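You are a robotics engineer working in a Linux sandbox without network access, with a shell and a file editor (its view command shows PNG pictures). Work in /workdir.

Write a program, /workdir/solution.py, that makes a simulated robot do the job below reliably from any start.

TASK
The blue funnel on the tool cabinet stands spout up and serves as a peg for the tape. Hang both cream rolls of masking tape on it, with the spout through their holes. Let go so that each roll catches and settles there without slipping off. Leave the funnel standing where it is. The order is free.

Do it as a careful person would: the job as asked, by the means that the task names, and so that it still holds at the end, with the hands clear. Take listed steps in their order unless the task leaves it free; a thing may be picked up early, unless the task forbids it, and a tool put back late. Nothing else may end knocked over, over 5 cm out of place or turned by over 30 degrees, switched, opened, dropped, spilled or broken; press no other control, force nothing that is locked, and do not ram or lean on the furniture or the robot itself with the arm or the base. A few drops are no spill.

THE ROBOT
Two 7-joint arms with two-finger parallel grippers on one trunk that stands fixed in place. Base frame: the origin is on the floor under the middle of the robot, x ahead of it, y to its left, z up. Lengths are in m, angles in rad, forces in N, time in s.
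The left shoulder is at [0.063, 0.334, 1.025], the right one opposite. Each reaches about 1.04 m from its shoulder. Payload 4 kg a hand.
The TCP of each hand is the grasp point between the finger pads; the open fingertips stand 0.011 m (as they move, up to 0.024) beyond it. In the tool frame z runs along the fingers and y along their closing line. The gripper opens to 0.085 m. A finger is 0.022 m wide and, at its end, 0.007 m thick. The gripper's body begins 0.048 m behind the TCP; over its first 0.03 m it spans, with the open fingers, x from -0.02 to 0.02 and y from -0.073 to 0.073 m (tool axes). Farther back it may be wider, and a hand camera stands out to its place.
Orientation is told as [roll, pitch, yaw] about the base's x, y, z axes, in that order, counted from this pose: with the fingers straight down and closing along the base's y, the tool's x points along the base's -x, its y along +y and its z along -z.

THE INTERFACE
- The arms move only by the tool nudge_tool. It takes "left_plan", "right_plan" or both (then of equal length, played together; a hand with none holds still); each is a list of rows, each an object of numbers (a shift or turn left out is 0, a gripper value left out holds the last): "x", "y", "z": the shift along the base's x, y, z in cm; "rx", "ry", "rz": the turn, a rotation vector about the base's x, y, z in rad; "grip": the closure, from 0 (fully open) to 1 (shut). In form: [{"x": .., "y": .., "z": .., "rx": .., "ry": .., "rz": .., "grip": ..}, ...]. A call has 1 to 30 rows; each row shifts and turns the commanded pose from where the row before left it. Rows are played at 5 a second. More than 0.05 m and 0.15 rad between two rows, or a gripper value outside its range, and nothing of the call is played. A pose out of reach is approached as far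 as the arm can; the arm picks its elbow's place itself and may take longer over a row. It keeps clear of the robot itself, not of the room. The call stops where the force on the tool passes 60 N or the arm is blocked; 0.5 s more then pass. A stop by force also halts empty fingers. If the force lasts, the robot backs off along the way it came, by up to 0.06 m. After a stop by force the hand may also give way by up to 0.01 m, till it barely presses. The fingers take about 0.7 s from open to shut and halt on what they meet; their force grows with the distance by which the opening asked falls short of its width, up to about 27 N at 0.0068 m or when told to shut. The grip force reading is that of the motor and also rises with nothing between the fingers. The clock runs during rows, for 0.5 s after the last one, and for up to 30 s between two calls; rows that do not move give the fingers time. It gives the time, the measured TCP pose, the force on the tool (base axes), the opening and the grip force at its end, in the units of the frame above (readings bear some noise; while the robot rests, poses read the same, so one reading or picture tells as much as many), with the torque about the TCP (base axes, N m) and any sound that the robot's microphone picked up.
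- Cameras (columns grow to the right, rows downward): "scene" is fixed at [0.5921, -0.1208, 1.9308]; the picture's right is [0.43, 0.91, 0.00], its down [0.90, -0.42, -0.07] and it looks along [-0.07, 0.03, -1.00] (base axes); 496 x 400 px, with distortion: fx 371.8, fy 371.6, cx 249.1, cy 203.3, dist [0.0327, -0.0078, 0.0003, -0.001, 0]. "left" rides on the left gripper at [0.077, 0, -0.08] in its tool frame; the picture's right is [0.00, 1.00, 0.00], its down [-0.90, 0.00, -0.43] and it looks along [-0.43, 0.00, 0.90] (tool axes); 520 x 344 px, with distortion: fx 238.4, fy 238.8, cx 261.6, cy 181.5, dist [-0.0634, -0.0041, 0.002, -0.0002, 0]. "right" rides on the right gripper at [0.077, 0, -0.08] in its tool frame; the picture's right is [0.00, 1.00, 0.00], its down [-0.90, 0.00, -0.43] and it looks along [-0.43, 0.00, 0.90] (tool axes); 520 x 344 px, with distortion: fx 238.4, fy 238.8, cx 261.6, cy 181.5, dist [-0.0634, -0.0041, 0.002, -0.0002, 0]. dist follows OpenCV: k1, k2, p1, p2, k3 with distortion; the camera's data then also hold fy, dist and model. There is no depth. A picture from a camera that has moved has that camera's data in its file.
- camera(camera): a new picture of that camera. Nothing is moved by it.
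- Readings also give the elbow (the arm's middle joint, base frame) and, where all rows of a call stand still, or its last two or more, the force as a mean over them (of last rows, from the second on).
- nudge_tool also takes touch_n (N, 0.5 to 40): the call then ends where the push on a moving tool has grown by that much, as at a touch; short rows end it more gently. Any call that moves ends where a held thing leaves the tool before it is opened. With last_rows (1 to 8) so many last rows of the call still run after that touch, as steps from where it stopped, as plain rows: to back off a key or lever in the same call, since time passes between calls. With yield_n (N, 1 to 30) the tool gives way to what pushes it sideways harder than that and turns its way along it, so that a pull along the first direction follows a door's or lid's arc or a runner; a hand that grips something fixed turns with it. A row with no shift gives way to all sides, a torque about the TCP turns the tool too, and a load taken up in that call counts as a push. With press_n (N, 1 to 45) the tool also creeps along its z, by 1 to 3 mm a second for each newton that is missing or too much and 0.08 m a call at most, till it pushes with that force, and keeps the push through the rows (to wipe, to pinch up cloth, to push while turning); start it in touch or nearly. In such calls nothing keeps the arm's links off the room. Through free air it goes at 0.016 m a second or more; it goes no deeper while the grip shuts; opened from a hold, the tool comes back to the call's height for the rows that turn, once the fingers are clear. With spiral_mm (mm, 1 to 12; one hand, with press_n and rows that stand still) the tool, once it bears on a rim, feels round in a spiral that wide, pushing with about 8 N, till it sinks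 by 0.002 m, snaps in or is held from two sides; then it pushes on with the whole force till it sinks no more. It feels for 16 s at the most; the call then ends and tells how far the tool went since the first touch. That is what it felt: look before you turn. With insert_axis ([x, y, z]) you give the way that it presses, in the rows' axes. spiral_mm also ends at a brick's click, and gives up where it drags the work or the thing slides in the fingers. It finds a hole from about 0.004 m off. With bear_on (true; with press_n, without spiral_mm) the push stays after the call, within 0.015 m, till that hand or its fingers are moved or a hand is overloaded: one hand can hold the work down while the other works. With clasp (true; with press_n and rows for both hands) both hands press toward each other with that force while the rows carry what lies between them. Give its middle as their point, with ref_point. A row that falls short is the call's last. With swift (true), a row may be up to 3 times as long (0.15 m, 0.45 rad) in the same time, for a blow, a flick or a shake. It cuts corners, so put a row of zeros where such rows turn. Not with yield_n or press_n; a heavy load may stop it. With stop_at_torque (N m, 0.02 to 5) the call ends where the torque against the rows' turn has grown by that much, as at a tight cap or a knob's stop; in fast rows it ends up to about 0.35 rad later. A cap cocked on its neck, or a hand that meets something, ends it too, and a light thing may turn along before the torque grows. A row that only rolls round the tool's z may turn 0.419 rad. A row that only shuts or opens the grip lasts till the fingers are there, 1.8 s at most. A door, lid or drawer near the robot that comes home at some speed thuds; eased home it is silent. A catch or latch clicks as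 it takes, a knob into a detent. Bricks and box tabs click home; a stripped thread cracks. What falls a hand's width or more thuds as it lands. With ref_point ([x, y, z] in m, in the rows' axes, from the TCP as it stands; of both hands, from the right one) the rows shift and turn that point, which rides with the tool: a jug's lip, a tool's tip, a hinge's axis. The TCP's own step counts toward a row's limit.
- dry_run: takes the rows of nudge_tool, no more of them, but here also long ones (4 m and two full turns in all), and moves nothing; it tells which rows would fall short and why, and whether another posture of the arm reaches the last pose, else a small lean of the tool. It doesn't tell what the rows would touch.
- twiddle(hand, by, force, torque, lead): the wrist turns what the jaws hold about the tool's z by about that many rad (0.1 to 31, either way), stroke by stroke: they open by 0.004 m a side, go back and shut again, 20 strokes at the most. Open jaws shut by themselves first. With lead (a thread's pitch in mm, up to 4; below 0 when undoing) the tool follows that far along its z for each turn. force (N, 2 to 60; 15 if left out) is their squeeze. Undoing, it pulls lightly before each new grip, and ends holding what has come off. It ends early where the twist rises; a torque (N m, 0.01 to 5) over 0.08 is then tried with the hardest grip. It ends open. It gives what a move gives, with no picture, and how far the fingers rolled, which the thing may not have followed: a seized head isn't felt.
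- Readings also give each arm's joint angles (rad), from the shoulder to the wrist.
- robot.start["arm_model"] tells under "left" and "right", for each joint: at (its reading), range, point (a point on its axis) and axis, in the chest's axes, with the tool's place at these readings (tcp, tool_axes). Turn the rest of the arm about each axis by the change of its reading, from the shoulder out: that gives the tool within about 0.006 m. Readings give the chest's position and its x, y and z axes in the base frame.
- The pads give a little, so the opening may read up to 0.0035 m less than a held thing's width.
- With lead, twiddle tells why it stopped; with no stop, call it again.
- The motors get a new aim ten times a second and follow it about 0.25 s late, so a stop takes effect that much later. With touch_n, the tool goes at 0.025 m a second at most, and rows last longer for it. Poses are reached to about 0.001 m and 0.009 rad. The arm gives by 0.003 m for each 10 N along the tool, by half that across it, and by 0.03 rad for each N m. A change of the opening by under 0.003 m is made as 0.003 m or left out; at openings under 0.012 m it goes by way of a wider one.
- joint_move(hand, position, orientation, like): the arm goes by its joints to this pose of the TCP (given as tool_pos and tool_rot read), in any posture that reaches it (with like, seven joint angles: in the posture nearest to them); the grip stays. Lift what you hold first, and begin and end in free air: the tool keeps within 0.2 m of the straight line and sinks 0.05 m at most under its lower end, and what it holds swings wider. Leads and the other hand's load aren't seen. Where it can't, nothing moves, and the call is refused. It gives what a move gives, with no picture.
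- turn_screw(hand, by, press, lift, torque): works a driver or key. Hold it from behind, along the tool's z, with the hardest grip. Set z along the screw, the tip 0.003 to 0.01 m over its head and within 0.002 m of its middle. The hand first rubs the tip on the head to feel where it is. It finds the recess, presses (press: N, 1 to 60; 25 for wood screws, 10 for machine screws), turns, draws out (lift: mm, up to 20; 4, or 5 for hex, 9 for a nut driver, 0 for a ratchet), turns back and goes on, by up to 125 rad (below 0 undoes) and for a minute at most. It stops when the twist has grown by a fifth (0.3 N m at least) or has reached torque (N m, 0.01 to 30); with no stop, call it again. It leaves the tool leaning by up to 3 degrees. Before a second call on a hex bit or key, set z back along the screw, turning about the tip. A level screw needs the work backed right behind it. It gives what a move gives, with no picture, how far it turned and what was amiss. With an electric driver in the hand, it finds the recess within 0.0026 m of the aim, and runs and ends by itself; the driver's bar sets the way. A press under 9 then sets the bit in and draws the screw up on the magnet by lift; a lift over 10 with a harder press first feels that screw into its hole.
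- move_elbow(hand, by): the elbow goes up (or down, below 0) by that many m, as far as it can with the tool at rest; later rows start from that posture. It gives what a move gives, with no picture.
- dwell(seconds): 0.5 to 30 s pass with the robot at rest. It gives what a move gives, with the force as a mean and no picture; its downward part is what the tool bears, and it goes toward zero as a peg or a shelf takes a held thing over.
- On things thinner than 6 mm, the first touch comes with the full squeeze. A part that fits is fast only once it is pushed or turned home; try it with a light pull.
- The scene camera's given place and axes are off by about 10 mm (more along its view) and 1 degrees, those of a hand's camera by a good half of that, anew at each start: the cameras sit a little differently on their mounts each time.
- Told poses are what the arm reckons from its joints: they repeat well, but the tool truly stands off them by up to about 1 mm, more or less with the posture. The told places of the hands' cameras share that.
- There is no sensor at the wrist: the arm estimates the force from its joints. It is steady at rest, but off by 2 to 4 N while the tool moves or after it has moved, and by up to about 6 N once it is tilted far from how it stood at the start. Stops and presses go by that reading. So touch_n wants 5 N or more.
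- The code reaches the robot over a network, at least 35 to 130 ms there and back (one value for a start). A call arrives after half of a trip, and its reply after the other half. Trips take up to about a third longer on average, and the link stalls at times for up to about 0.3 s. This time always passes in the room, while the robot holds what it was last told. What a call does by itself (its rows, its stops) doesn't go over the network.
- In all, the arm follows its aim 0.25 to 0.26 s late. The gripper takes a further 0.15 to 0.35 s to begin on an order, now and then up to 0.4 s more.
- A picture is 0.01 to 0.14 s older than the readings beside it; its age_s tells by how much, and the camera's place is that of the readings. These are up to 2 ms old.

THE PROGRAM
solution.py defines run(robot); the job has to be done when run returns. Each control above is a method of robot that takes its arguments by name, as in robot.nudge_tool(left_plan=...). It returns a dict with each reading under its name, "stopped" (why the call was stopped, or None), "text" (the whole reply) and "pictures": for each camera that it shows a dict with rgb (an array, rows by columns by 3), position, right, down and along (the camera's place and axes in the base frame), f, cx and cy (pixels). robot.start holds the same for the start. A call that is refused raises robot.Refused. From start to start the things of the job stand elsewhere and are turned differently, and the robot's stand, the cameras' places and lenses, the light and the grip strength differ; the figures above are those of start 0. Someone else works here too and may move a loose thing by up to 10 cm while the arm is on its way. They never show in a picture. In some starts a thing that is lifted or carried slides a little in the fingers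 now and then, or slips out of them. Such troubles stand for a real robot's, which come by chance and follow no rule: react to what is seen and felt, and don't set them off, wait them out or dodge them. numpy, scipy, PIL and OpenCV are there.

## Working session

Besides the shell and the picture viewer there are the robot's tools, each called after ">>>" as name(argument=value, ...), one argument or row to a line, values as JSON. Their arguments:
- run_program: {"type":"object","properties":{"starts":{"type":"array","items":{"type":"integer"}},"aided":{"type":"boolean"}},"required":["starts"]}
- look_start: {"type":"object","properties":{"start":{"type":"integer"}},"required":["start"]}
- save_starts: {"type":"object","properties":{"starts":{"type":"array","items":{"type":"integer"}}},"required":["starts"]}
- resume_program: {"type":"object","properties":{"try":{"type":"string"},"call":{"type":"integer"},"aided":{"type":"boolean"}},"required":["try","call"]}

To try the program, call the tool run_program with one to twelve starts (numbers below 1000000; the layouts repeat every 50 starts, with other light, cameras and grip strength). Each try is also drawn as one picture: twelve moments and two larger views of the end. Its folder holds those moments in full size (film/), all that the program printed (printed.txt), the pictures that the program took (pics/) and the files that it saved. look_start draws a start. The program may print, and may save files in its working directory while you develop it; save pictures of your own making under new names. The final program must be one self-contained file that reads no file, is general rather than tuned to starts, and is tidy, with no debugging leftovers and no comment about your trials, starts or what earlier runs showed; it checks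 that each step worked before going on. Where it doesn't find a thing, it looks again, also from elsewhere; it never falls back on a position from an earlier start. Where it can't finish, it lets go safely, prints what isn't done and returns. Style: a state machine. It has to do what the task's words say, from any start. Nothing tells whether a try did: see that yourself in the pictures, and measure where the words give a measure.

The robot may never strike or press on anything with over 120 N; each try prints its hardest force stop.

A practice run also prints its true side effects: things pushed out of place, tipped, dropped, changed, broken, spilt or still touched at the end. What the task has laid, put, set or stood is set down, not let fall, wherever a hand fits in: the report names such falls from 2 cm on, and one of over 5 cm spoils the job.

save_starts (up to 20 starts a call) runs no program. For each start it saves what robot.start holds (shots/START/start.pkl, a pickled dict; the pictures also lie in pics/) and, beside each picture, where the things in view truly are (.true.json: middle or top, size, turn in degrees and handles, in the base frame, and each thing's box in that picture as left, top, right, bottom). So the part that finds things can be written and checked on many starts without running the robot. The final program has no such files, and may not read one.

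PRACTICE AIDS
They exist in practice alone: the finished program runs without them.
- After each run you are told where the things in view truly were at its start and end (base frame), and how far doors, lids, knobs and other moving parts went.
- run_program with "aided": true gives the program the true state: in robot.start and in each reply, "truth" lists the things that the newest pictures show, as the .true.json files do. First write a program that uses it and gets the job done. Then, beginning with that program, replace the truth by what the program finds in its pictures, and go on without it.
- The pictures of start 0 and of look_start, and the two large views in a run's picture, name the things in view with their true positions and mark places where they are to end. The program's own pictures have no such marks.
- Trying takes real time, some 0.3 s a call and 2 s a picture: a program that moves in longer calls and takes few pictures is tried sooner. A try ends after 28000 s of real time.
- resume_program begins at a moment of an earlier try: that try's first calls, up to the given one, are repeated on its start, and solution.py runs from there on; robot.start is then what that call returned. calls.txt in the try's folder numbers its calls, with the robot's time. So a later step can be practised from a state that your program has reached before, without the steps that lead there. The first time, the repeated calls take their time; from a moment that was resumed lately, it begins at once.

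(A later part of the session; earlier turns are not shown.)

View /workdir/m0.png

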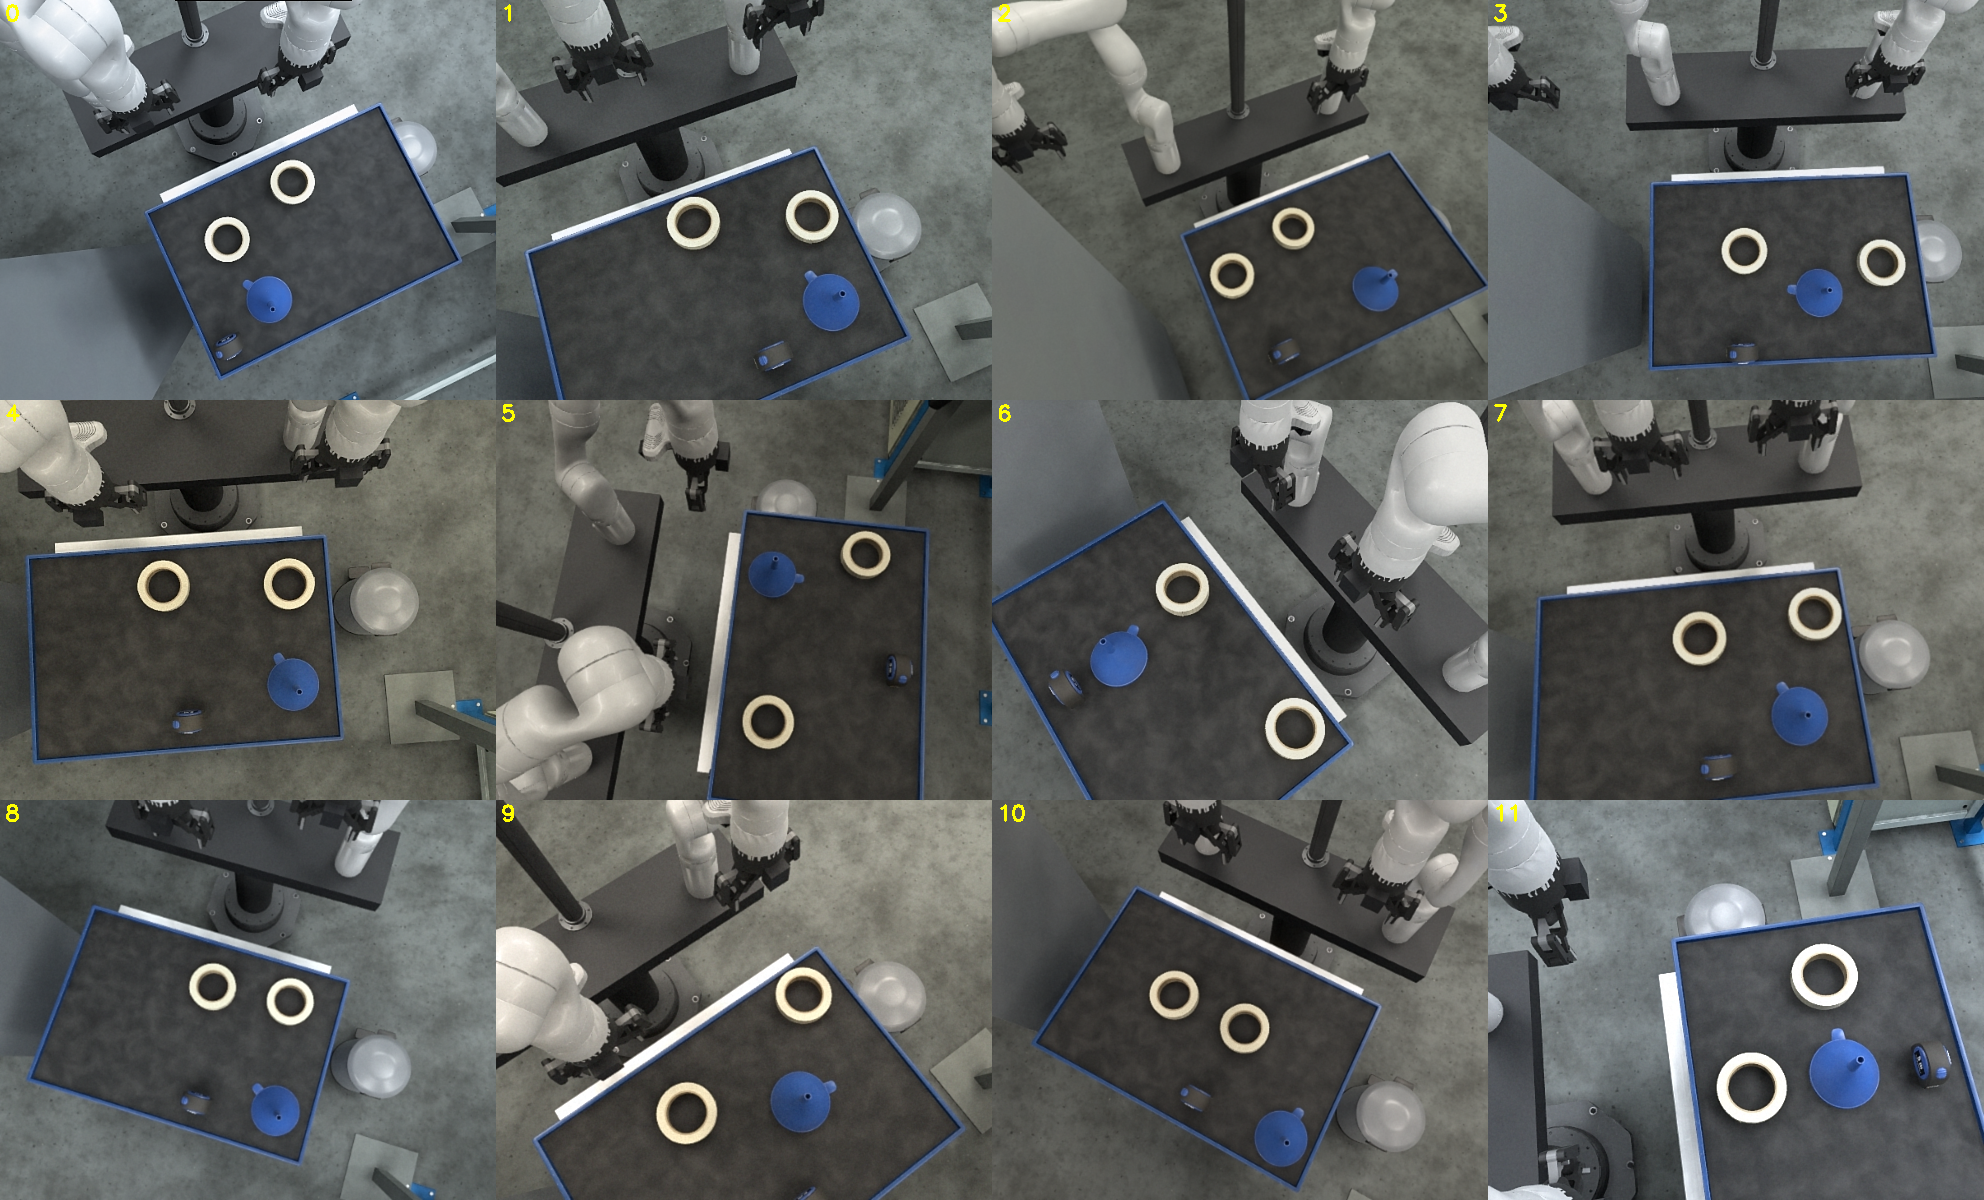

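View /workdir/m1.png

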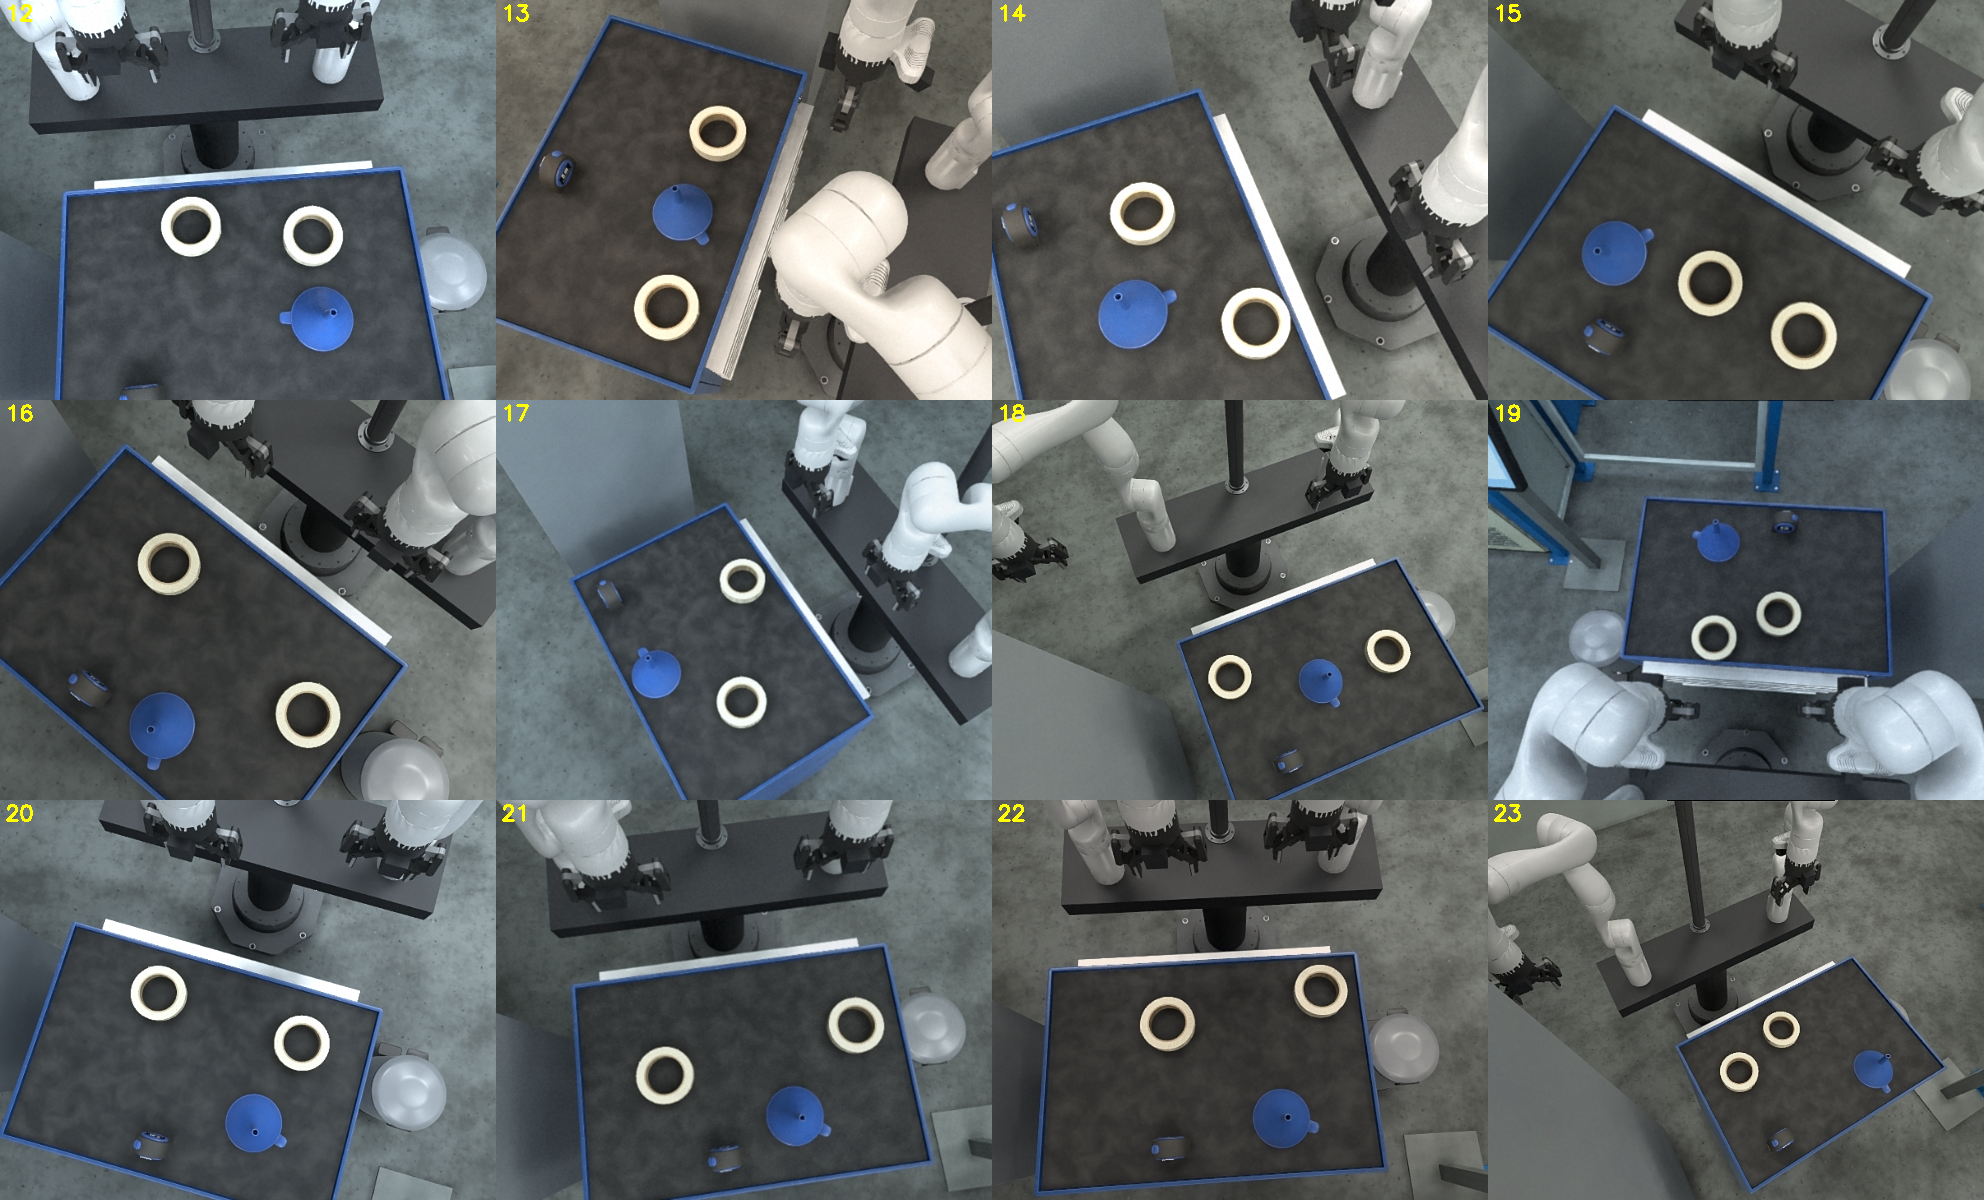

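```bash
cd /workdir; cat shots/2/pics/000_right.true.json; echo; cat shots/2/pics/000_scene.true.json; echo; for i in $(seq 0 29); do python3 -c "
import json
n=set()
for c in ['scene','left','right']:
    t=json.load(open('shots/$i/pics/000_%s.true.json'%c))
    for x in t['things']:
        if x['name'] not in('masking tape','funnel'): n.add((x['name'],tuple(x['centre'])))
print($i,sorted(n))
"; done
cat > solution.py <<'EOF'
import numpy as np, pickle
from scipy.spatial.transform import Rotation as Rot
R0=np.diag([-1.,1,-1])
def pose(r,h):
    return np.array(r[h+'_tool_pos']), Rot.from_euler('xyz',r[h+'_tool_rot']).as_matrix()@R0
def frame(head,tilt):
    return Rot.from_euler('z',head).as_matrix()@Rot.from_euler('y',-tilt).as_matrix()@np.diag([1.,-1,-1])
def rpy(R): return Rot.from_matrix(R@R0).as_euler('xyz').tolist()
def rows(r,h,p,R,grip=None):
    p0,Ra=pose(r,h)
    rv=Rot.from_matrix(R@Ra.T).as_rotvec(); d=np.array(p)-p0
    n=int(max(1,np.ceil(np.linalg.norm(d)/0.04),np.ceil(np.linalg.norm(rv)/0.14)))
    row=dict(zip(['x','y','z','rx','ry','rz'],map(float,np.r_[d*100/n,rv/n])))
    if grip is not None: row['grip']=grip
    return [dict(row) for _ in range(n)]
def run(robot):
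    r=robot.start
    pics={}
    def go(h,p,R,grip=None):
        nonlocal r
        r=robot.nudge_tool(**{h+'_plan':rows(r,h,p,R,grip)})
        print(r['text'],list(r['pictures']))
    def snap(name,c):
        q=robot.camera(camera=c); pics[name]=q['pictures'][c]; pics[name]['reading']={k:v for k,v in q.items() if k!='pictures'}
    print([k for k in dir(robot) if not k.startswith('_')])
    d=robot.dry_run(left_plan=[dict(x=70,y=0,z=0)])
    print(d)
    r=robot.joint_move(hand='left',position=[0.5,0.2,1.22],orientation=rpy(frame(0,0.5)),like=[0.3,0.4,0,1.3,0,1.0,-0.3])
    print(r['text'])
    snap('a','left'); snap('a_s','scene')
    go('left',[0.52,0.10,1.06],frame(0,0.45)); snap('roll','left')
    go('left',[0.52,0.2,1.15],frame(0,0.45),1.0); snap('shut','left')
    go('left',[0.60,0.22,1.12],frame(-0.8,1.2),0.0); snap('b','left'); snap('b_s','scene')
    go('left',[0.70,0.04,1.04],frame(-1.0,1.25),0.0); snap('side','left'); snap('side_s','scene')
    go('left',[0.70,0.04,1.2],frame(-1.0,1.25),0.0); snap('c','left')
    go('left',[0.6,0.1,1.3],frame(-1.2,1.9),0.0); snap('d','left')
    go('left',[0.7,0.3,1.3],frame(0.0,1.9),0.0); snap('e','left')
    go('left',[0.6,0.5,1.3],frame(0.8,1.9),0.0); snap('f','left')
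    pickle.dump(pics,open('pics.pkl','wb'))
EOF
```

```text
{"time_s": 0.0, "things": [{"name": "masking tape", "centre": [0.606, -0.304, 0.972], "size": [0.112, 0.112, 0.025], "yaw": 76.0, "tilt": 0, "foot_top_z": [0.96, 0.985], "box": [386, 268, 434, 313]}, {"name": "funnel", "centre": [0.782, 0.03, 1.022], "size": [0.135, 0.115, 0.125], "yaw": 103.0, "tilt": 0, "foot_top_z": [0.96, 1.085], "box": [469, 306, 535, 382]}, {"name": "masking tape", "centre": [0.552, -0.099, 0.972], "size": [0.112, 0.112, 0.025], "yaw": -104.0, "tilt": 0, "foot_top_z": [0.96, 0.985], "box": [468, 244, 526, 295]}, {"name": "top tool cabinet drawer", "centre": [0.568, -0.05, 0.863], "handles": [[0.408, -0.05, 0.912]], "moves": "slides", "axis": [-1.0, 0.0, 0.0], "now": 0.0, "shut_open": [0.0, 0.375], "box": [364, 191, 562, 218]}, {"name": "left supply cupboard door", "centre": [0.459, -0.838, 0.92], "handles": [[0.41, -1.004, 1.05]], "moves": "turns", "axis": [0.0, 0.0, -1.0], "pivot": [0.45, -0.626, 0.92], "now": 0.0, "shut_open": [0.0, 105.0], "box": [-38, 126, 257, 408]}]}
{"time_s": 0.0, "things": [{"name": "masking tape", "centre": [0.606, -0.304, 0.972], "size": [0.112, 0.112, 0.025], "yaw": 76.0, "tilt": 0, "foot_top_z": [0.96, 0.985], "box": [219, 253, 261, 299]}, {"name": "funnel", "centre": [0.782, 0.03, 1.022], "size": [0.135, 0.115, 0.125], "yaw": 103.0, "tilt": 0, "foot_top_z": [0.96, 1.085], "box": [360, 267, 406, 311]}, {"name": "masking tape", "centre": [0.552, -0.099, 0.972], "size": [0.112, 0.112, 0.025], "yaw": -104.0, "tilt": 0, "foot_top_z": [0.96, 0.985], "box": [280, 208, 322, 249]}, {"name": "top tool cabinet drawer", "centre": [0.568, -0.05, 0.863], "handles": [[0.408, -0.05, 0.912]], "moves": "slides", "axis": [-1.0, 0.0, 0.0], "now": 0.0, "shut_open": [0.0, 0.375],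 "box": [201, 155, 377, 228]}, {"name": "left supply cupboard door", "centre": [0.459, -0.838, 0.92], "handles": [[0.41, -1.004, 1.05]], "moves": "turns", "axis": [0.0, 0.0, -1.0], "pivot": [0.45, -0.626, 0.92], "now": 0.0, "shut_open": [0.0, 105.0]}]}
0 [('top tool cabinet drawer', (0.568, 0.0, 0.863))]
1 []
2 [('left supply cupboard door', (0.459, -0.838, 0.92)), ('top tool cabinet drawer', (0.568, -0.05, 0.863))]
3 [('left supply cupboard door', (0.459, -0.788, 0.92))]
4 [('top tool cabinet drawer', (0.518, 0.0, 0.863))]
5 [('top tool cabinet drawer', (0.568, 0.0, 0.863))]
6 [('top tool cabinet drawer', (0.568, -0.05, 0.863))]
7 [('top tool cabinet drawer', (0.618, -0.05, 0.863))]
8 [('top tool cabinet drawer', (0.618, 0.05, 0.863))]
9 [('tape measure', (0.829, 0.063, 0.993)), ('top tool cabinet drawer', (0.568, 0.05, 0.863))]
10 [('top tool cabinet drawer', (0.518, 0.0, 0.863))]
11 [('top tool cabinet drawer', (0.618, 0.0, 0.863))]
12 [('top tool cabinet drawer', (0.568, 0.05, 0.863))]
13 [('top tool cabinet drawer', (0.568, 0.0, 0.863))]
14 []
15 [('top tool cabinet drawer', (0.568, -0.05, 0.863))]
16 [('top tool cabinet drawer', (0.518, 0.0, 0.863))]
17 [('top tool cabinet drawer', (0.568, 0.0, 0.863))]
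18 [('left supply cupboard door', (0.509, -0.838, 0.92)), ('top tool cabinet drawer', (0.618, -0.05, 0.863))]
19 [('top tool cabinet drawer', (0.568, 0.0, 0.863))]
20 [('top tool cabinet drawer', (0.618, 0.0, 0.863))]
21 [('top tool cabinet drawer', (0.518, 0.0, 0.863))]
22 [('top tool cabinet drawer', (0.568, -0.05, 0.863))]
23 [('left supply cupboard door', (0.509, -0.788, 0.92))]
24 [('top tool cabinet drawer', (0.568, 0.0, 0.863))]
25 [('top tool cabinet drawer', (0.518, 0.05, 0.863))]
26 [('top tool cabinet drawer', (0.568, -0.05, 0.863))]
27 [('top tool cabinet drawer', (0.568, -0.05, 0.863))]
28 [('top tool cabinet drawer', (0.568, 0.0, 0.863))]
29 [('left supply cupboard door', (0.509, -0.788, 0.92))]
```

>>> run_program(
  starts=[0],
  aided=true,
)

```text
start 0: the program ran to its end; ended at 32 s after 22 calls; force stops 0; side effects: none; picture: runs/003_start0/film.png
truly, at the start (base frame, m): masking tape middle [0.594, -0.176, 0.972], turned 109.0 degrees; funnel middle [0.767, -0.15, 1.022], turned -149.0 degrees; masking tape middle [0.533, 0.036, 0.972], turned -68.0 degrees; top tool cabinet drawer middle [0.568, 0.0, 0.863], slid to 0.0 (shut 0.0, open 0.375)
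truly, at the end (base frame, m): masking tape middle [0.594, -0.176, 0.972], turned 109.0 degrees; funnel middle [0.767, -0.15, 1.022], turned -149.0 degrees; masking tape middle [0.533, 0.036, 0.972], turned -68.0 degrees
truly, parts that move: top tool cabinet drawer slides from 0 (shut) to 375 (open) mm: 0 at the start, 0 to 0 on the way, 0 at the end; second tool cabinet drawer slides from 0 (shut) to 375 (open) mm: 0 at the start, 0 to 0 on the way, 0 at the end; third tool cabinet drawer slides from 0 (shut) to 375 (open) mm: 0 at the start, 0 to 0 on the way, 0 at the end
n: [-0.0002, 0.0001, 1.0249]
chest axes: [[1.0, 0.0, 0.0], [0.0, 1.0, 0.0], [0.0, 0.0, 1.0]] []
time_s: 22.6
left_tool_pos: [0.5998, 0.1002, 1.3006]
left_tool_rot: [3.137, 1.246, -1.204]
left_contact_force: [2.6, -4.7, -3.6]
left_moment: [-0.77, -0.34, -0.17]
left_gripper_width: 0.0851
left_gripper_force: 0.0
left_joint angles: [-0.178, 0.476, -0.108, 1.778, -1.965, 1.532, 2.313]
left_elbow: [0.2482, 0.3691, 1.3991]
right_tool_pos: [0.3145, -0.2062, 1.2088]
right_tool_rot: [0.0, 0.0, 0.0]
right_contact_force: [-0.6, 0.2, -0.6]
right_moment: [-0.12, -0.04, -0.2]
right_gripper_width: 0.0851
right_gripper_force: 0.1
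right_joint angles: [0.82, -0.068, 0.337, 1.398, 0.023, 1.806, 2.663]
right_elbow: [0.046, -0.353, 1.4451]
left joints allow a turn about the tool's z of: [0.698, -5.411]
chest position: [-0.0002, 0.0001, 1.0249]
chest axes: [[1.0, 0.0, 0.0], [0.0, 1.0, 0.0], [0.0, 0.0, 1.0]] []
time_s: 30.0
left_tool_pos: [0.6991, 0.3, 1.2992]
left_tool_rot: [3.135, 1.236, -0.007]
left_contact_force: [1.3, -3.1, -5.5]
left_moment: [-0.19, -0.83, 0.22]
left_gripper_width: 0.0851
left_gripper_force: 0.1
left_joint angles: [-0.607, 1.504, -2.105, 2.04, -0.037, -1.391, 1.97]
left_elbow: [0.3958, 0.582, 1.0581]
right_tool_pos: [0.3145, -0.2063, 1.2087]
right_tool_rot: [0.0, 0.0, 0.0]
right_contact_force: [-0.8, 1.1, -0.5]
right_moment: [-0.21, -0.11, -0.14]
right_gripper_width: 0.0851
right_gripper_force: 0.1
right_joint angles: [0.82, -0.066, 0.337, 1.398, 0.023, 1.806, 2.663]
right_elbow: [0.046, -0.353, 1.4451]
left joints allow a turn about the tool's z of: [2.793, -6.109]
chest position: [-0.0002, 0.0001, 1.0249]
chest axes: [[1.0, 0.0, 0.0], [0.0, 1.0, 0.0], [0.0, 0.0, 1.0]] []
time_s: 32.2
left_tool_pos: [0.6001, 0.4995, 1.3002]
left_tool_rot: [3.121, 1.246, 0.778]
left_contact_force: [0.2, -1.7, -3.6]
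left_moment: [0.33, -0.5, 0.13]
left_gripper_width: 0.0851
left_gripper_force: 0.0
left_joint angles: [-0.531, 1.555, -2.194, 2.065, 0.461, -2.049, 2.45]
left_elbow: [0.415, 0.5559, 1.037]
right_tool_pos: [0.3145, -0.2063, 1.2088]
right_tool_rot: [0.0, 0.0, 0.0]
right_contact_force: [-0.8, 0.4, -0.5]
right_moment: [-0.12, -0.09, -0.13]
right_gripper_width: 0.0851
right_gripper_force: 0.0
right_joint angles: [0.82, -0.068, 0.337, 1.398, 0.023, 1.806, 2.663]
right_elbow: [0.046, -0.353, 1.4451]
left joints allow a turn about the tool's z of: [0.524, -6.283]
chest position: [-0.0002, 0.0001, 1.0249]
chest axes: [[1.0, 0.0, 0.0], [0.0, 1.0, 0.0], [0.0, 0.0, 1.0]] []
```

```bash
cd /workdir; ls -R runs/003_start0; head -90 runs/003_start0/printed.txt | cut -c1-1500; cat runs/003_start0/calls.txt | cut -c1-200
```

```text
runs/003_start0:
calls.txt
film
film.png
pics
pics.pkl
printed.txt
solution.py

runs/003_start0/film:
00_0s.png
01_9s.png
02_9s.png
03_9s.png
04_16s.png
05_16s.png
06_16s.png
07_16s.png
08_18s.png
09_30s.png
10_30s.png
11_32s.png

runs/003_start0/pics:
000_left.json
000_left.png
000_right.json
000_right.png
000_scene.json
000_scene.png
004_left.json
004_left.png
005_scene.json
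005_scene.png
007_left.json
007_left.png
009_left.json
009_left.png
012_left.json
012_left.png
013_scene.json
013_scene.png
015_left.json
015_left.png
016_scene.json
016_scene.png
018_left.json
018_left.png
020_left.json
020_left.png
023_left.json
023_left.png
025_left.json
025_left.png
['Refused', 'start']
{'stopped': None, 'text': 'left hand would fall short: row 1 (row 1: joint 6 at its end (1 is at the shoulder); short by 0.551 m and 0.0 rad; no clear posture reaches the last pose from here)', 'left hand would fall short': 'row 1 (row 1: joint 6 at its end (1 is at the shoulder); short by 0.551 m and 0.0 rad; no clear posture reaches the last pose from here)', 'truth': [{'name': 'masking tape', 'centre': [0.594, -0.176, 0.972], 'size': [0.112, 0.112, 0.025], 'yaw': 109.0, 'tilt': 0, 'foot_top_z': [0.96, 0.985]}, {'name': 'funnel', 'centre': [0.767, -0.15, 1.022], 'size': [0.135, 0.115, 0.125], 'yaw': -149.0, 'tilt': 0, 'foot_top_z': [0.96, 1.085]}, {'name': 'masking tape', 'centre': [0.533, 0.036, 0.972], 'size': [0.112, 0.112, 0.025], 'yaw': -68.0, 'tilt': 0, 'foot_top_z': [0.96, 0.985]}, {'name': 'top tool cabinet drawer', 'centre': [0.568, 0.0, 0.863], 'handles': [[0.408, 0.0, 0.912]], 'moves': 'slides', 'axis': [-1.0, 0.0, 0.0], 'now': 0.0, 'shut_open': [0.0, 0.375]}], 'pictures': {}}
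time_s: 9.2
left_tool_pos: [0.4997, 0.1999, 1.22]
left_tool_rot: [-0.002, 0.499, 3.14]
left_contact_force: [0.9, -0.3, 0.4]
left_moment: [0.16, 0.36, -0.04]
left_gripper_width: 0.0851
left_gripper_force: 0.1
left_joint angles: [0.346, 0.023, -0.072, 1.401, 0.208, 1.264, -0.433]
left_elbow: [0.07, 0.3319, 1.445]
right_tool_pos: [0.3145, -0.2063, 1.2088]
right_tool_rot: [0.0, 0.0, 0.0]
right_contact_force: [0.2, 0.9, -0.3]
right_moment: [-0.15, 0.04, -0.15]
right_gripper_width: 0.0851
right_gripper_force: 0.0
right_joint angles: [0.82, -0.066, 0.337, 1.398, 0.023, 1.806, 2.663]
right_elbow: [0.046, -0.353, 1.4451]
chest position: [-0.0002, 0.0001, 1.0249]
chest axes: [[1.0, 0.0, 0.0], [0.0, 1.0, 0.0], [0.0, 0.0, 1.0]]
time_s: 10.9
left_tool_pos: [0.5198, 0.0993, 1.0599]
left_tool_rot: [-0.004, 0.452, -3.138]
left_contact_force: [1.4, -0.9, 2.5]
left_moment: [0.13, 0.42, 0.04]
left_gripper_width: 0.0851
left_gripper_force: 0.1
left_joint angles: [0.506, 0.244, -0.141, 1.635, 0.379, 0.929, -0.819]
left_elbow: [0.1509, 0.2861, 1.433]
right_tool_pos: [0.3144, -0.2063, 1.2088]
right_tool_rot: [0.0, 0.0, 0.0]
right_contact_force: [0.1, -0.1, -0.2]
right_moment: [0.02, 0.05, -0.12]
right_gripper_width: 0.0851
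right_gripper_force: 0.0
right_joint angles: [0.82, -0.066, 0.337, 1.398, 0.023, 1.806, 2.663]
right_elbow: [0.046, -0.353, 1.4451]
left joints allow a turn about the tool's z of: [4.363, -2.443]
chest position: [-0.0002, 0.0001, 1.0249]
chest axes: [[1.0, 0.0, 0.0], [0.0, 1.0, 0.0], [0.0, 0.0, 1.0]] []
time_s: 12.3
left_tool_pos: [0.52, 0.2012, 1.1503]
left_tool_rot: [0.014, 0.452, 3.14]
left_contact_force: [1.4, 2.0, -1.7]
left_moment: [-0.18, 0.09, -0.21]
left_gripper_width: 0.0
left_gripper_force: 21.6
left_joint angles: [0.281, 0.084, -0.089, 1.538, 0.171, 1.098, -0.41]
left_elbow: [0.0952, 0.326, 1.4441]
right_tool_pos: [0.3145, -0.2063, 1.2088]
right_tool_rot: [0.0, 0.0, 0.0]
right_contact_force: [0.0, -0.4, -1.1]
right_moment: [0.04, 0.03, -0.17]
right_gripper_width: 0.0851
right_gripper_force: 0.0
right_joint angles: [0.82, -0.068, 0.337, 1.398, 0.023, 1.806, 2.663]
right_elbow: [0.046, -0.353, 1.4451]
left joints allow a turn about the tool's z of: [3.491, -2.618]
chest position: [-0.0002, 0.0001, 1.0249]
chest axes: [[1.0, 0.0, 0.0], [0.0, 1.0, 0.0], [0.0, 0.0, 1.0]] []
time_s: 15.8
left_tool_pos: [0.6006, 0.2197, 1.1199]
left_tool_rot: [-0.003, 1.196, 2.344]
left_contact_force: [2.1, -3.7, -2.8]
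left_moment: [0.0, 0.14, 0.11]
left_gripper_width: 0.0851
left_gripper_force: 0.2
left_joint angles: [-0.173, 0.257, 0.127, 2.0, -1.581, 0.991, 2.159]
left_elbow: [0.165, 0.354, 1.4321]
right_tool_pos: [0.3144, -0.2064, 1.2088]
right_tool_rot: [0.0, 0.0, 0.0]
right_contact_force: [-0.4, 0.0, -0.8]
right_moment: [-0.08, 0.01, -0.19]
right_gripper_width: 0.0851
right_gripper_force: 0.0
right_joint angles: [0.82, -0.068, 0.337, 1.398, 0.023, 1.806, 2.663]
right_elbow: [0.046, -0.353, 1.4451]
left joints allow a turn about the tool's z of: [0.873, -5.236]
chest position: [-0.0002, 0.0001, 1.0249]
chest axes: [[1.0, 0.0, 0.0], [0.0, 1.0, 0.0], [0.0, 0.0, 1.0]] []
time_s: 18.4
left_tool_pos: [0.7, 0.0408, 1.04]
left_tool_rot: [-0.009, 1.251, 2.133]
left_contact_force: [2.9, -4.2, -2.7]
left_moment: [-0.13, 0.14, 0.08]
left_gripper_width: 0.0851
left_gripper_force: 0.1
left_joint angles: [0.073, 0.661, -0.017, 1.684, -1.803, 0.876, 2.327]
left_elbow: [0.318, 0.3161, 1.3571]
1 0.1 s dry_run
2 9.2 s joint_move
3 9.2 s camera
4 9.3 s camera
5 10.9 s nudge_tool
6 10.9 s camera
7 12.3 s nudge_tool
8 12.3 s camera
9 15.8 s nudge_tool
10 15.8 s camera
11 15.9 s camera
12 18.4 s nudge_tool
13 18.4 s camera
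14 18.5 s camera
15 20.8 s nudge_tool
16 20.8 s camera
17 22.6 s nudge_tool
18 22.6 s camera
19 30.0 s nudge_tool
20 30.1 s camera
21 32.2 s nudge_tool
22 32.3 s camera
```

View /workdir/runs/003_start0/film.png

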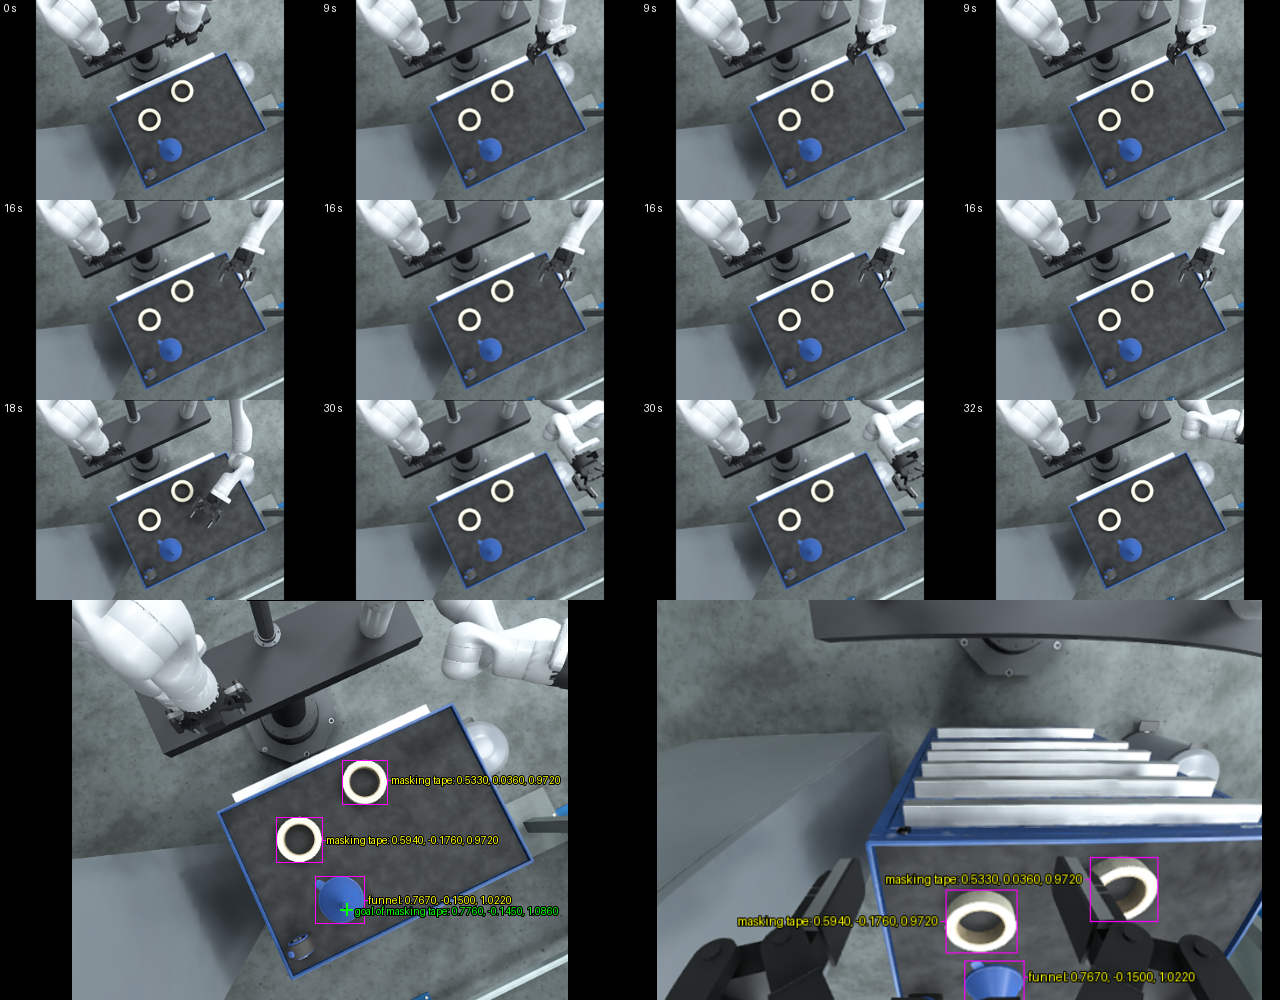

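```bash
cd /workdir; python3 -c "
import cv2,numpy as np
n=['004','007','009','012','015','018','020','023','025']
ims=[cv2.imread(f'runs/003_start0/pics/{k}_left.png') for k in n]
cv2.imwrite('m.png',np.vstack([np.hstack(ims[i*3:i*3+3]) for i in range(3)]))
"
```

```text
(no output)
```

View /workdir/m.png

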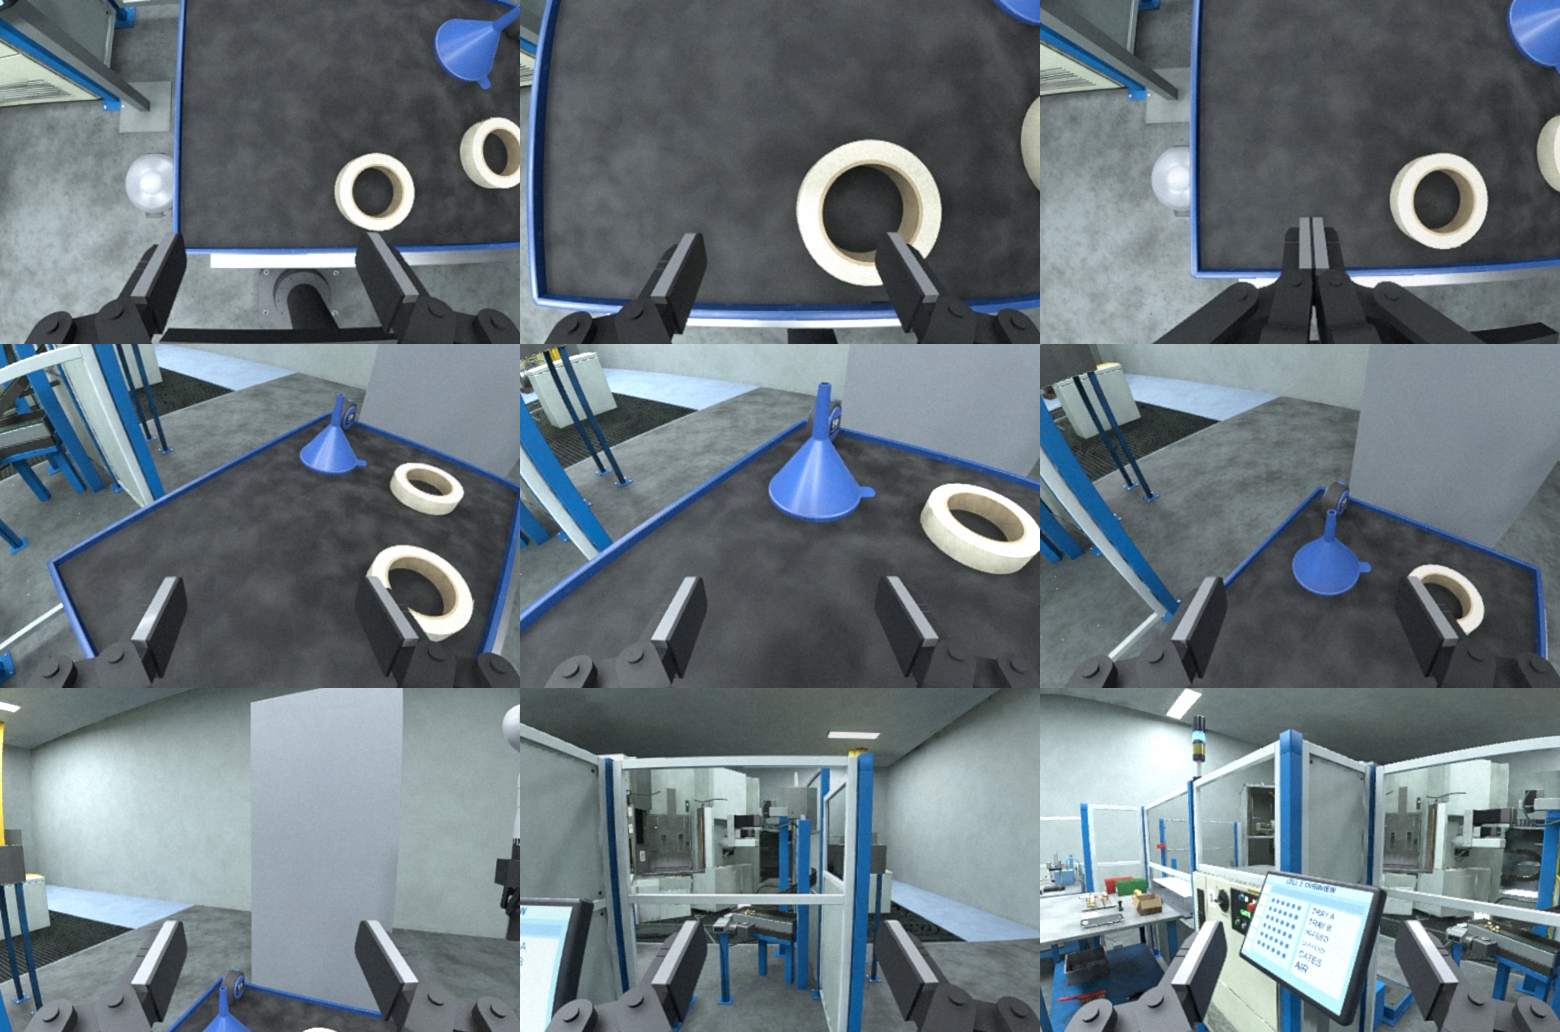

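```bash
cd /workdir; cat > meas.py <<'EOF'
import pickle,cv2,numpy as np
P=pickle.load(open('runs/003_start0/pics.pkl','rb'))
def K(p): return np.array([[p['f'],0,p['cx']],[0,p['fy'],p['cy']],[0,0,1]])
def rays(p,uv):
    n=cv2.undistortPoints(np.array(uv,float).reshape(-1,1,2),K(p),np.array(p['dist'])).reshape(-1,2)
    return n[:,:1]*p['right']+n[:,1:]*p['down']+p['along']
def proj(p,X):
    d=np.array(X)-p['position']; c=np.stack([d@p['right'],d@p['down'],d@p['along']],-1)
    return cv2.projectPoints(c.reshape(-1,3),np.zeros(3),np.zeros(3),K(p),np.array(p['dist']))[0].reshape(-1,2)
if __name__=='__main__':
    p=P['side']
    # rectify on the vertical plane through the funnel axis
    c=np.array([0.776,-0.145,0.96]); v=c-p['position']; v[2]=0; v/=np.linalg.norm(v); s=np.array([v[1],-v[0],0])
    a,b=np.meshgrid(np.arange(-0.08,0.08,0.0002),np.arange(0.14,-0.02,-0.0002))
    X=c+a[...,None]*s+b[...,None]*[0,0,1]
    uv=proj(p,X.reshape(-1,3)).reshape(*a.shape,2).astype(np.float32)
    im=cv2.remap(p['rgb'][:,:,::-1].copy(),uv[...,0],uv[...,1],cv2.INTER_CUBIC)
    for k in range(0,800,50):
        cv2.line(im,(k,0),(k,799),(0,255,255) if k==400 else (90,90,90),1); cv2.line(im,(0,k),(799,k),(90,90,90),1)
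        cv2.putText(im,str(140-k//5),(0,k),0,0.4,(0,255,255))
    p=P['roll']
    c=np.array([0.533,0.036,0.985])
    a,b=np.meshgrid(np.arange(-0.08,0.08,0.0002),np.arange(0.08,-0.08,-0.0002))
    X=c+a[...,None]*[0,-1,0]+b[...,None]*[1,0,0]
    uv=proj(p,X.reshape(-1,3)).reshape(*a.shape,2).astype(np.float32)
    im2=cv2.remap(p['rgb'][:,:,::-1].copy(),uv[...,0],uv[...,1],cv2.INTER_CUBIC)
    for r in (0.038,0.056): cv2.circle(im2,(400,400),int(r/0.0002),(0,0,255),1)
    cv2.imwrite('m.png',np.hstack([im,im2]))
    p=P['d']
    for uv in [(251,15),(251,290),(402,5),(392,240)]:
        d=rays(p,[uv])[0]
        for y in (-0.575,): print(uv,p['position']+d*(y-p['position'][1])/d[1])
EOF
python3 meas.py
```

```text
(251, 15) [ 0.90402535 -0.575       1.81376303]
(251, 290) [ 0.90705918 -0.575       0.83119245]
(402, 5) [ 0.44407938 -0.575       1.76426698]
(392, 240) [ 0.4445193  -0.575       1.09113644]
```

View /workdir/m.png

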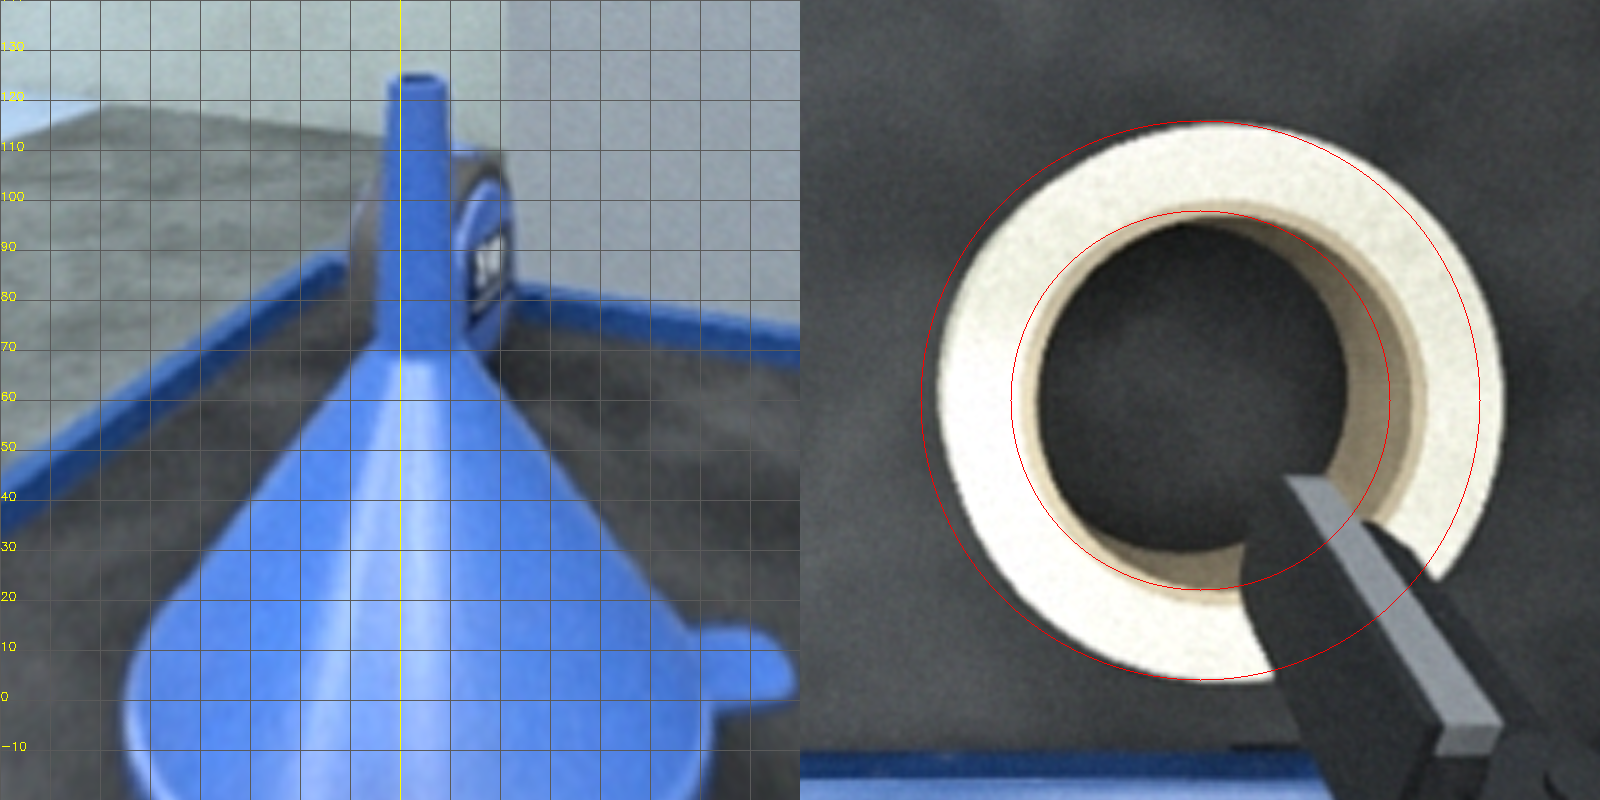

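```bash
cd /workdir; cat > solution.py <<'EOF'
import numpy as np, pickle
from scipy.spatial.transform import Rotation as Rot
R0=np.diag([-1.,1,-1])
def pose(r,h):
    return np.array(r[h+'_tool_pos']), Rot.from_euler('xyz',r[h+'_tool_rot']).as_matrix()@R0
def frame(head,tilt):
    return Rot.from_euler('z',head).as_matrix()@Rot.from_euler('y',-tilt).as_matrix()@np.diag([1.,-1,-1])
def rows(r,h,p,R,grip=None,step=0.04):
    p0,Ra=pose(r,h)
    rv=Rot.from_matrix(R@Ra.T).as_rotvec(); d=np.array(p)-p0
    n=int(max(1,np.ceil(np.linalg.norm(d)/step),np.ceil(np.linalg.norm(rv)/0.14)))
    row=dict(zip(['x','y','z','rx','ry','rz'],map(float,np.r_[d*100/n,rv/n])))
    if grip is not None: row['grip']=grip
    return [dict(row) for _ in range(n)]
def run(robot):
    r=robot.start
    pics={}
    def show(h,tag):
        print(tag,r['time_s'],r[h+'_tool_pos'],'F',r[h+'_contact_force'],'w',r[h+'_gripper_width'],r[h+'_gripper_force'],'q',r[h+'_joint angles'],r['stopped'],[k for k in r if 'sound' in k])
    def go(h,p,R,grip=None,tag='',step=0.04,**k):
        nonlocal r
        r=robot.nudge_tool(**{h+'_plan':rows(r,h,p,R,grip,step)},**k); show(h,tag)
    def grip(h,w):
        nonlocal r
        r=robot.nudge_tool(**{h+'_plan':[dict(grip=1-w/0.085)]}); show(h,'grip')
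    def snap(name,c):
        q=robot.camera(camera=c); pics[name]=q['pictures'][c]; pics[name]['reading']={k:v for k,v in q.items() if k!='pictures'}
        print('   ',name,[(t['name'][:4],t['centre'],t.get('tilt'),t.get('foot_top_z')) for t in q['truth'] if 'drawer' not in t['name']])
    T=r['truth']
    rings=[np.array(t['centre']) for t in T if t['name']=='masking tape']
    f=[t for t in T if t['name']=='funnel'][0]
    a=np.radians(f['yaw']); fun=np.array(f['centre'])-0.01*np.array([np.cos(a),np.sin(a),0]); fun[2]=0.96
    h='right' if fun[1]<0 else 'left'; o='left' if h=='right' else 'right'; s=1 if h=='left' else -1
    go(o,[0.28,-s*0.42,1.25],R0,tag='park')
    go(h,[0.36,s*0.25,1.25],R0,tag='park')
    r=robot.nudge_tool(**{h+'_plan':[dict(rz=s*np.pi/8)]*8}); show(h,'turn')
    S=np.array([0.063,s*0.334,1.025])
    th=0.7; d=0.016
    for i,c in enumerate(rings):
        psi=np.arctan2(*(c-S)[1::-1]); side=1
        def tcp(c,psi,zb):
            fw=np.array([np.cos(psi),np.sin(psi),0]); l=np.array([-fw[1],fw[0],0])
            p=c+side*0.0455*l-0.009*fw; p[2]=zb+0.025-d+0.0235*np.cos(th)+0.011*np.sin(th); return p
        R=frame(psi,th)
        go(h,tcp(c,psi,1.12),R,1-0.045/0.085,'over'); snap(f'{i}over',h)
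        go(h,tcp(c,psi,1.0),R,None,'hover'); snap(f'{i}hover',h)
        go(h,tcp(c,psi,0.96),R,None,'down',step=0.004,touch_n=8); snap(f'{i}down',h)
        grip(h,0); snap(f'{i}grip',h)
        go(h,tcp(c,psi,0.99),R,None,'lift',step=0.01); snap(f'{i}lift',h)
        go(h,tcp(c,psi,1.105),R,None,'lift2',step=0.03); snap(f'{i}lift2',h)
        psi=np.arctan2(*(fun-S)[1::-1]); R=frame(psi,th)
        go(h,tcp(fun,psi,1.105),R,None,'carry',step=0.03); snap(f'{i}carry',h); snap(f'{i}carry_s','scene')
        seat=0.96+0.028+0.025*i
        go(h,tcp(fun,psi,seat+0.03),R,None,'lower',step=0.01); snap(f'{i}lower',h)
        for k in ([0.012,0.009] if i==0 else [0.006]):
            go(h,tcp(fun,psi,seat+k),R,None,'lower',step=0.003); snap(f'{i}lower{k}',h)
        grip(h,0.028); snap(f'{i}rel',h)
        go(h,tcp(fun,psi,seat+0.04),R,None,'up',step=0.005); snap(f'{i}up',h)
        go(h,tcp(fun,psi,1.12),R,None,'up2',step=0.03); snap(f'{i}up2',h)
    go(h,[0.55,-0.1,1.2],frame(0,0.9),0,'end'); snap('end',h); snap('end_s','scene')
    pickle.dump(pics,open('pics.pkl','wb'))
EOF
```

```text
(no output)
```

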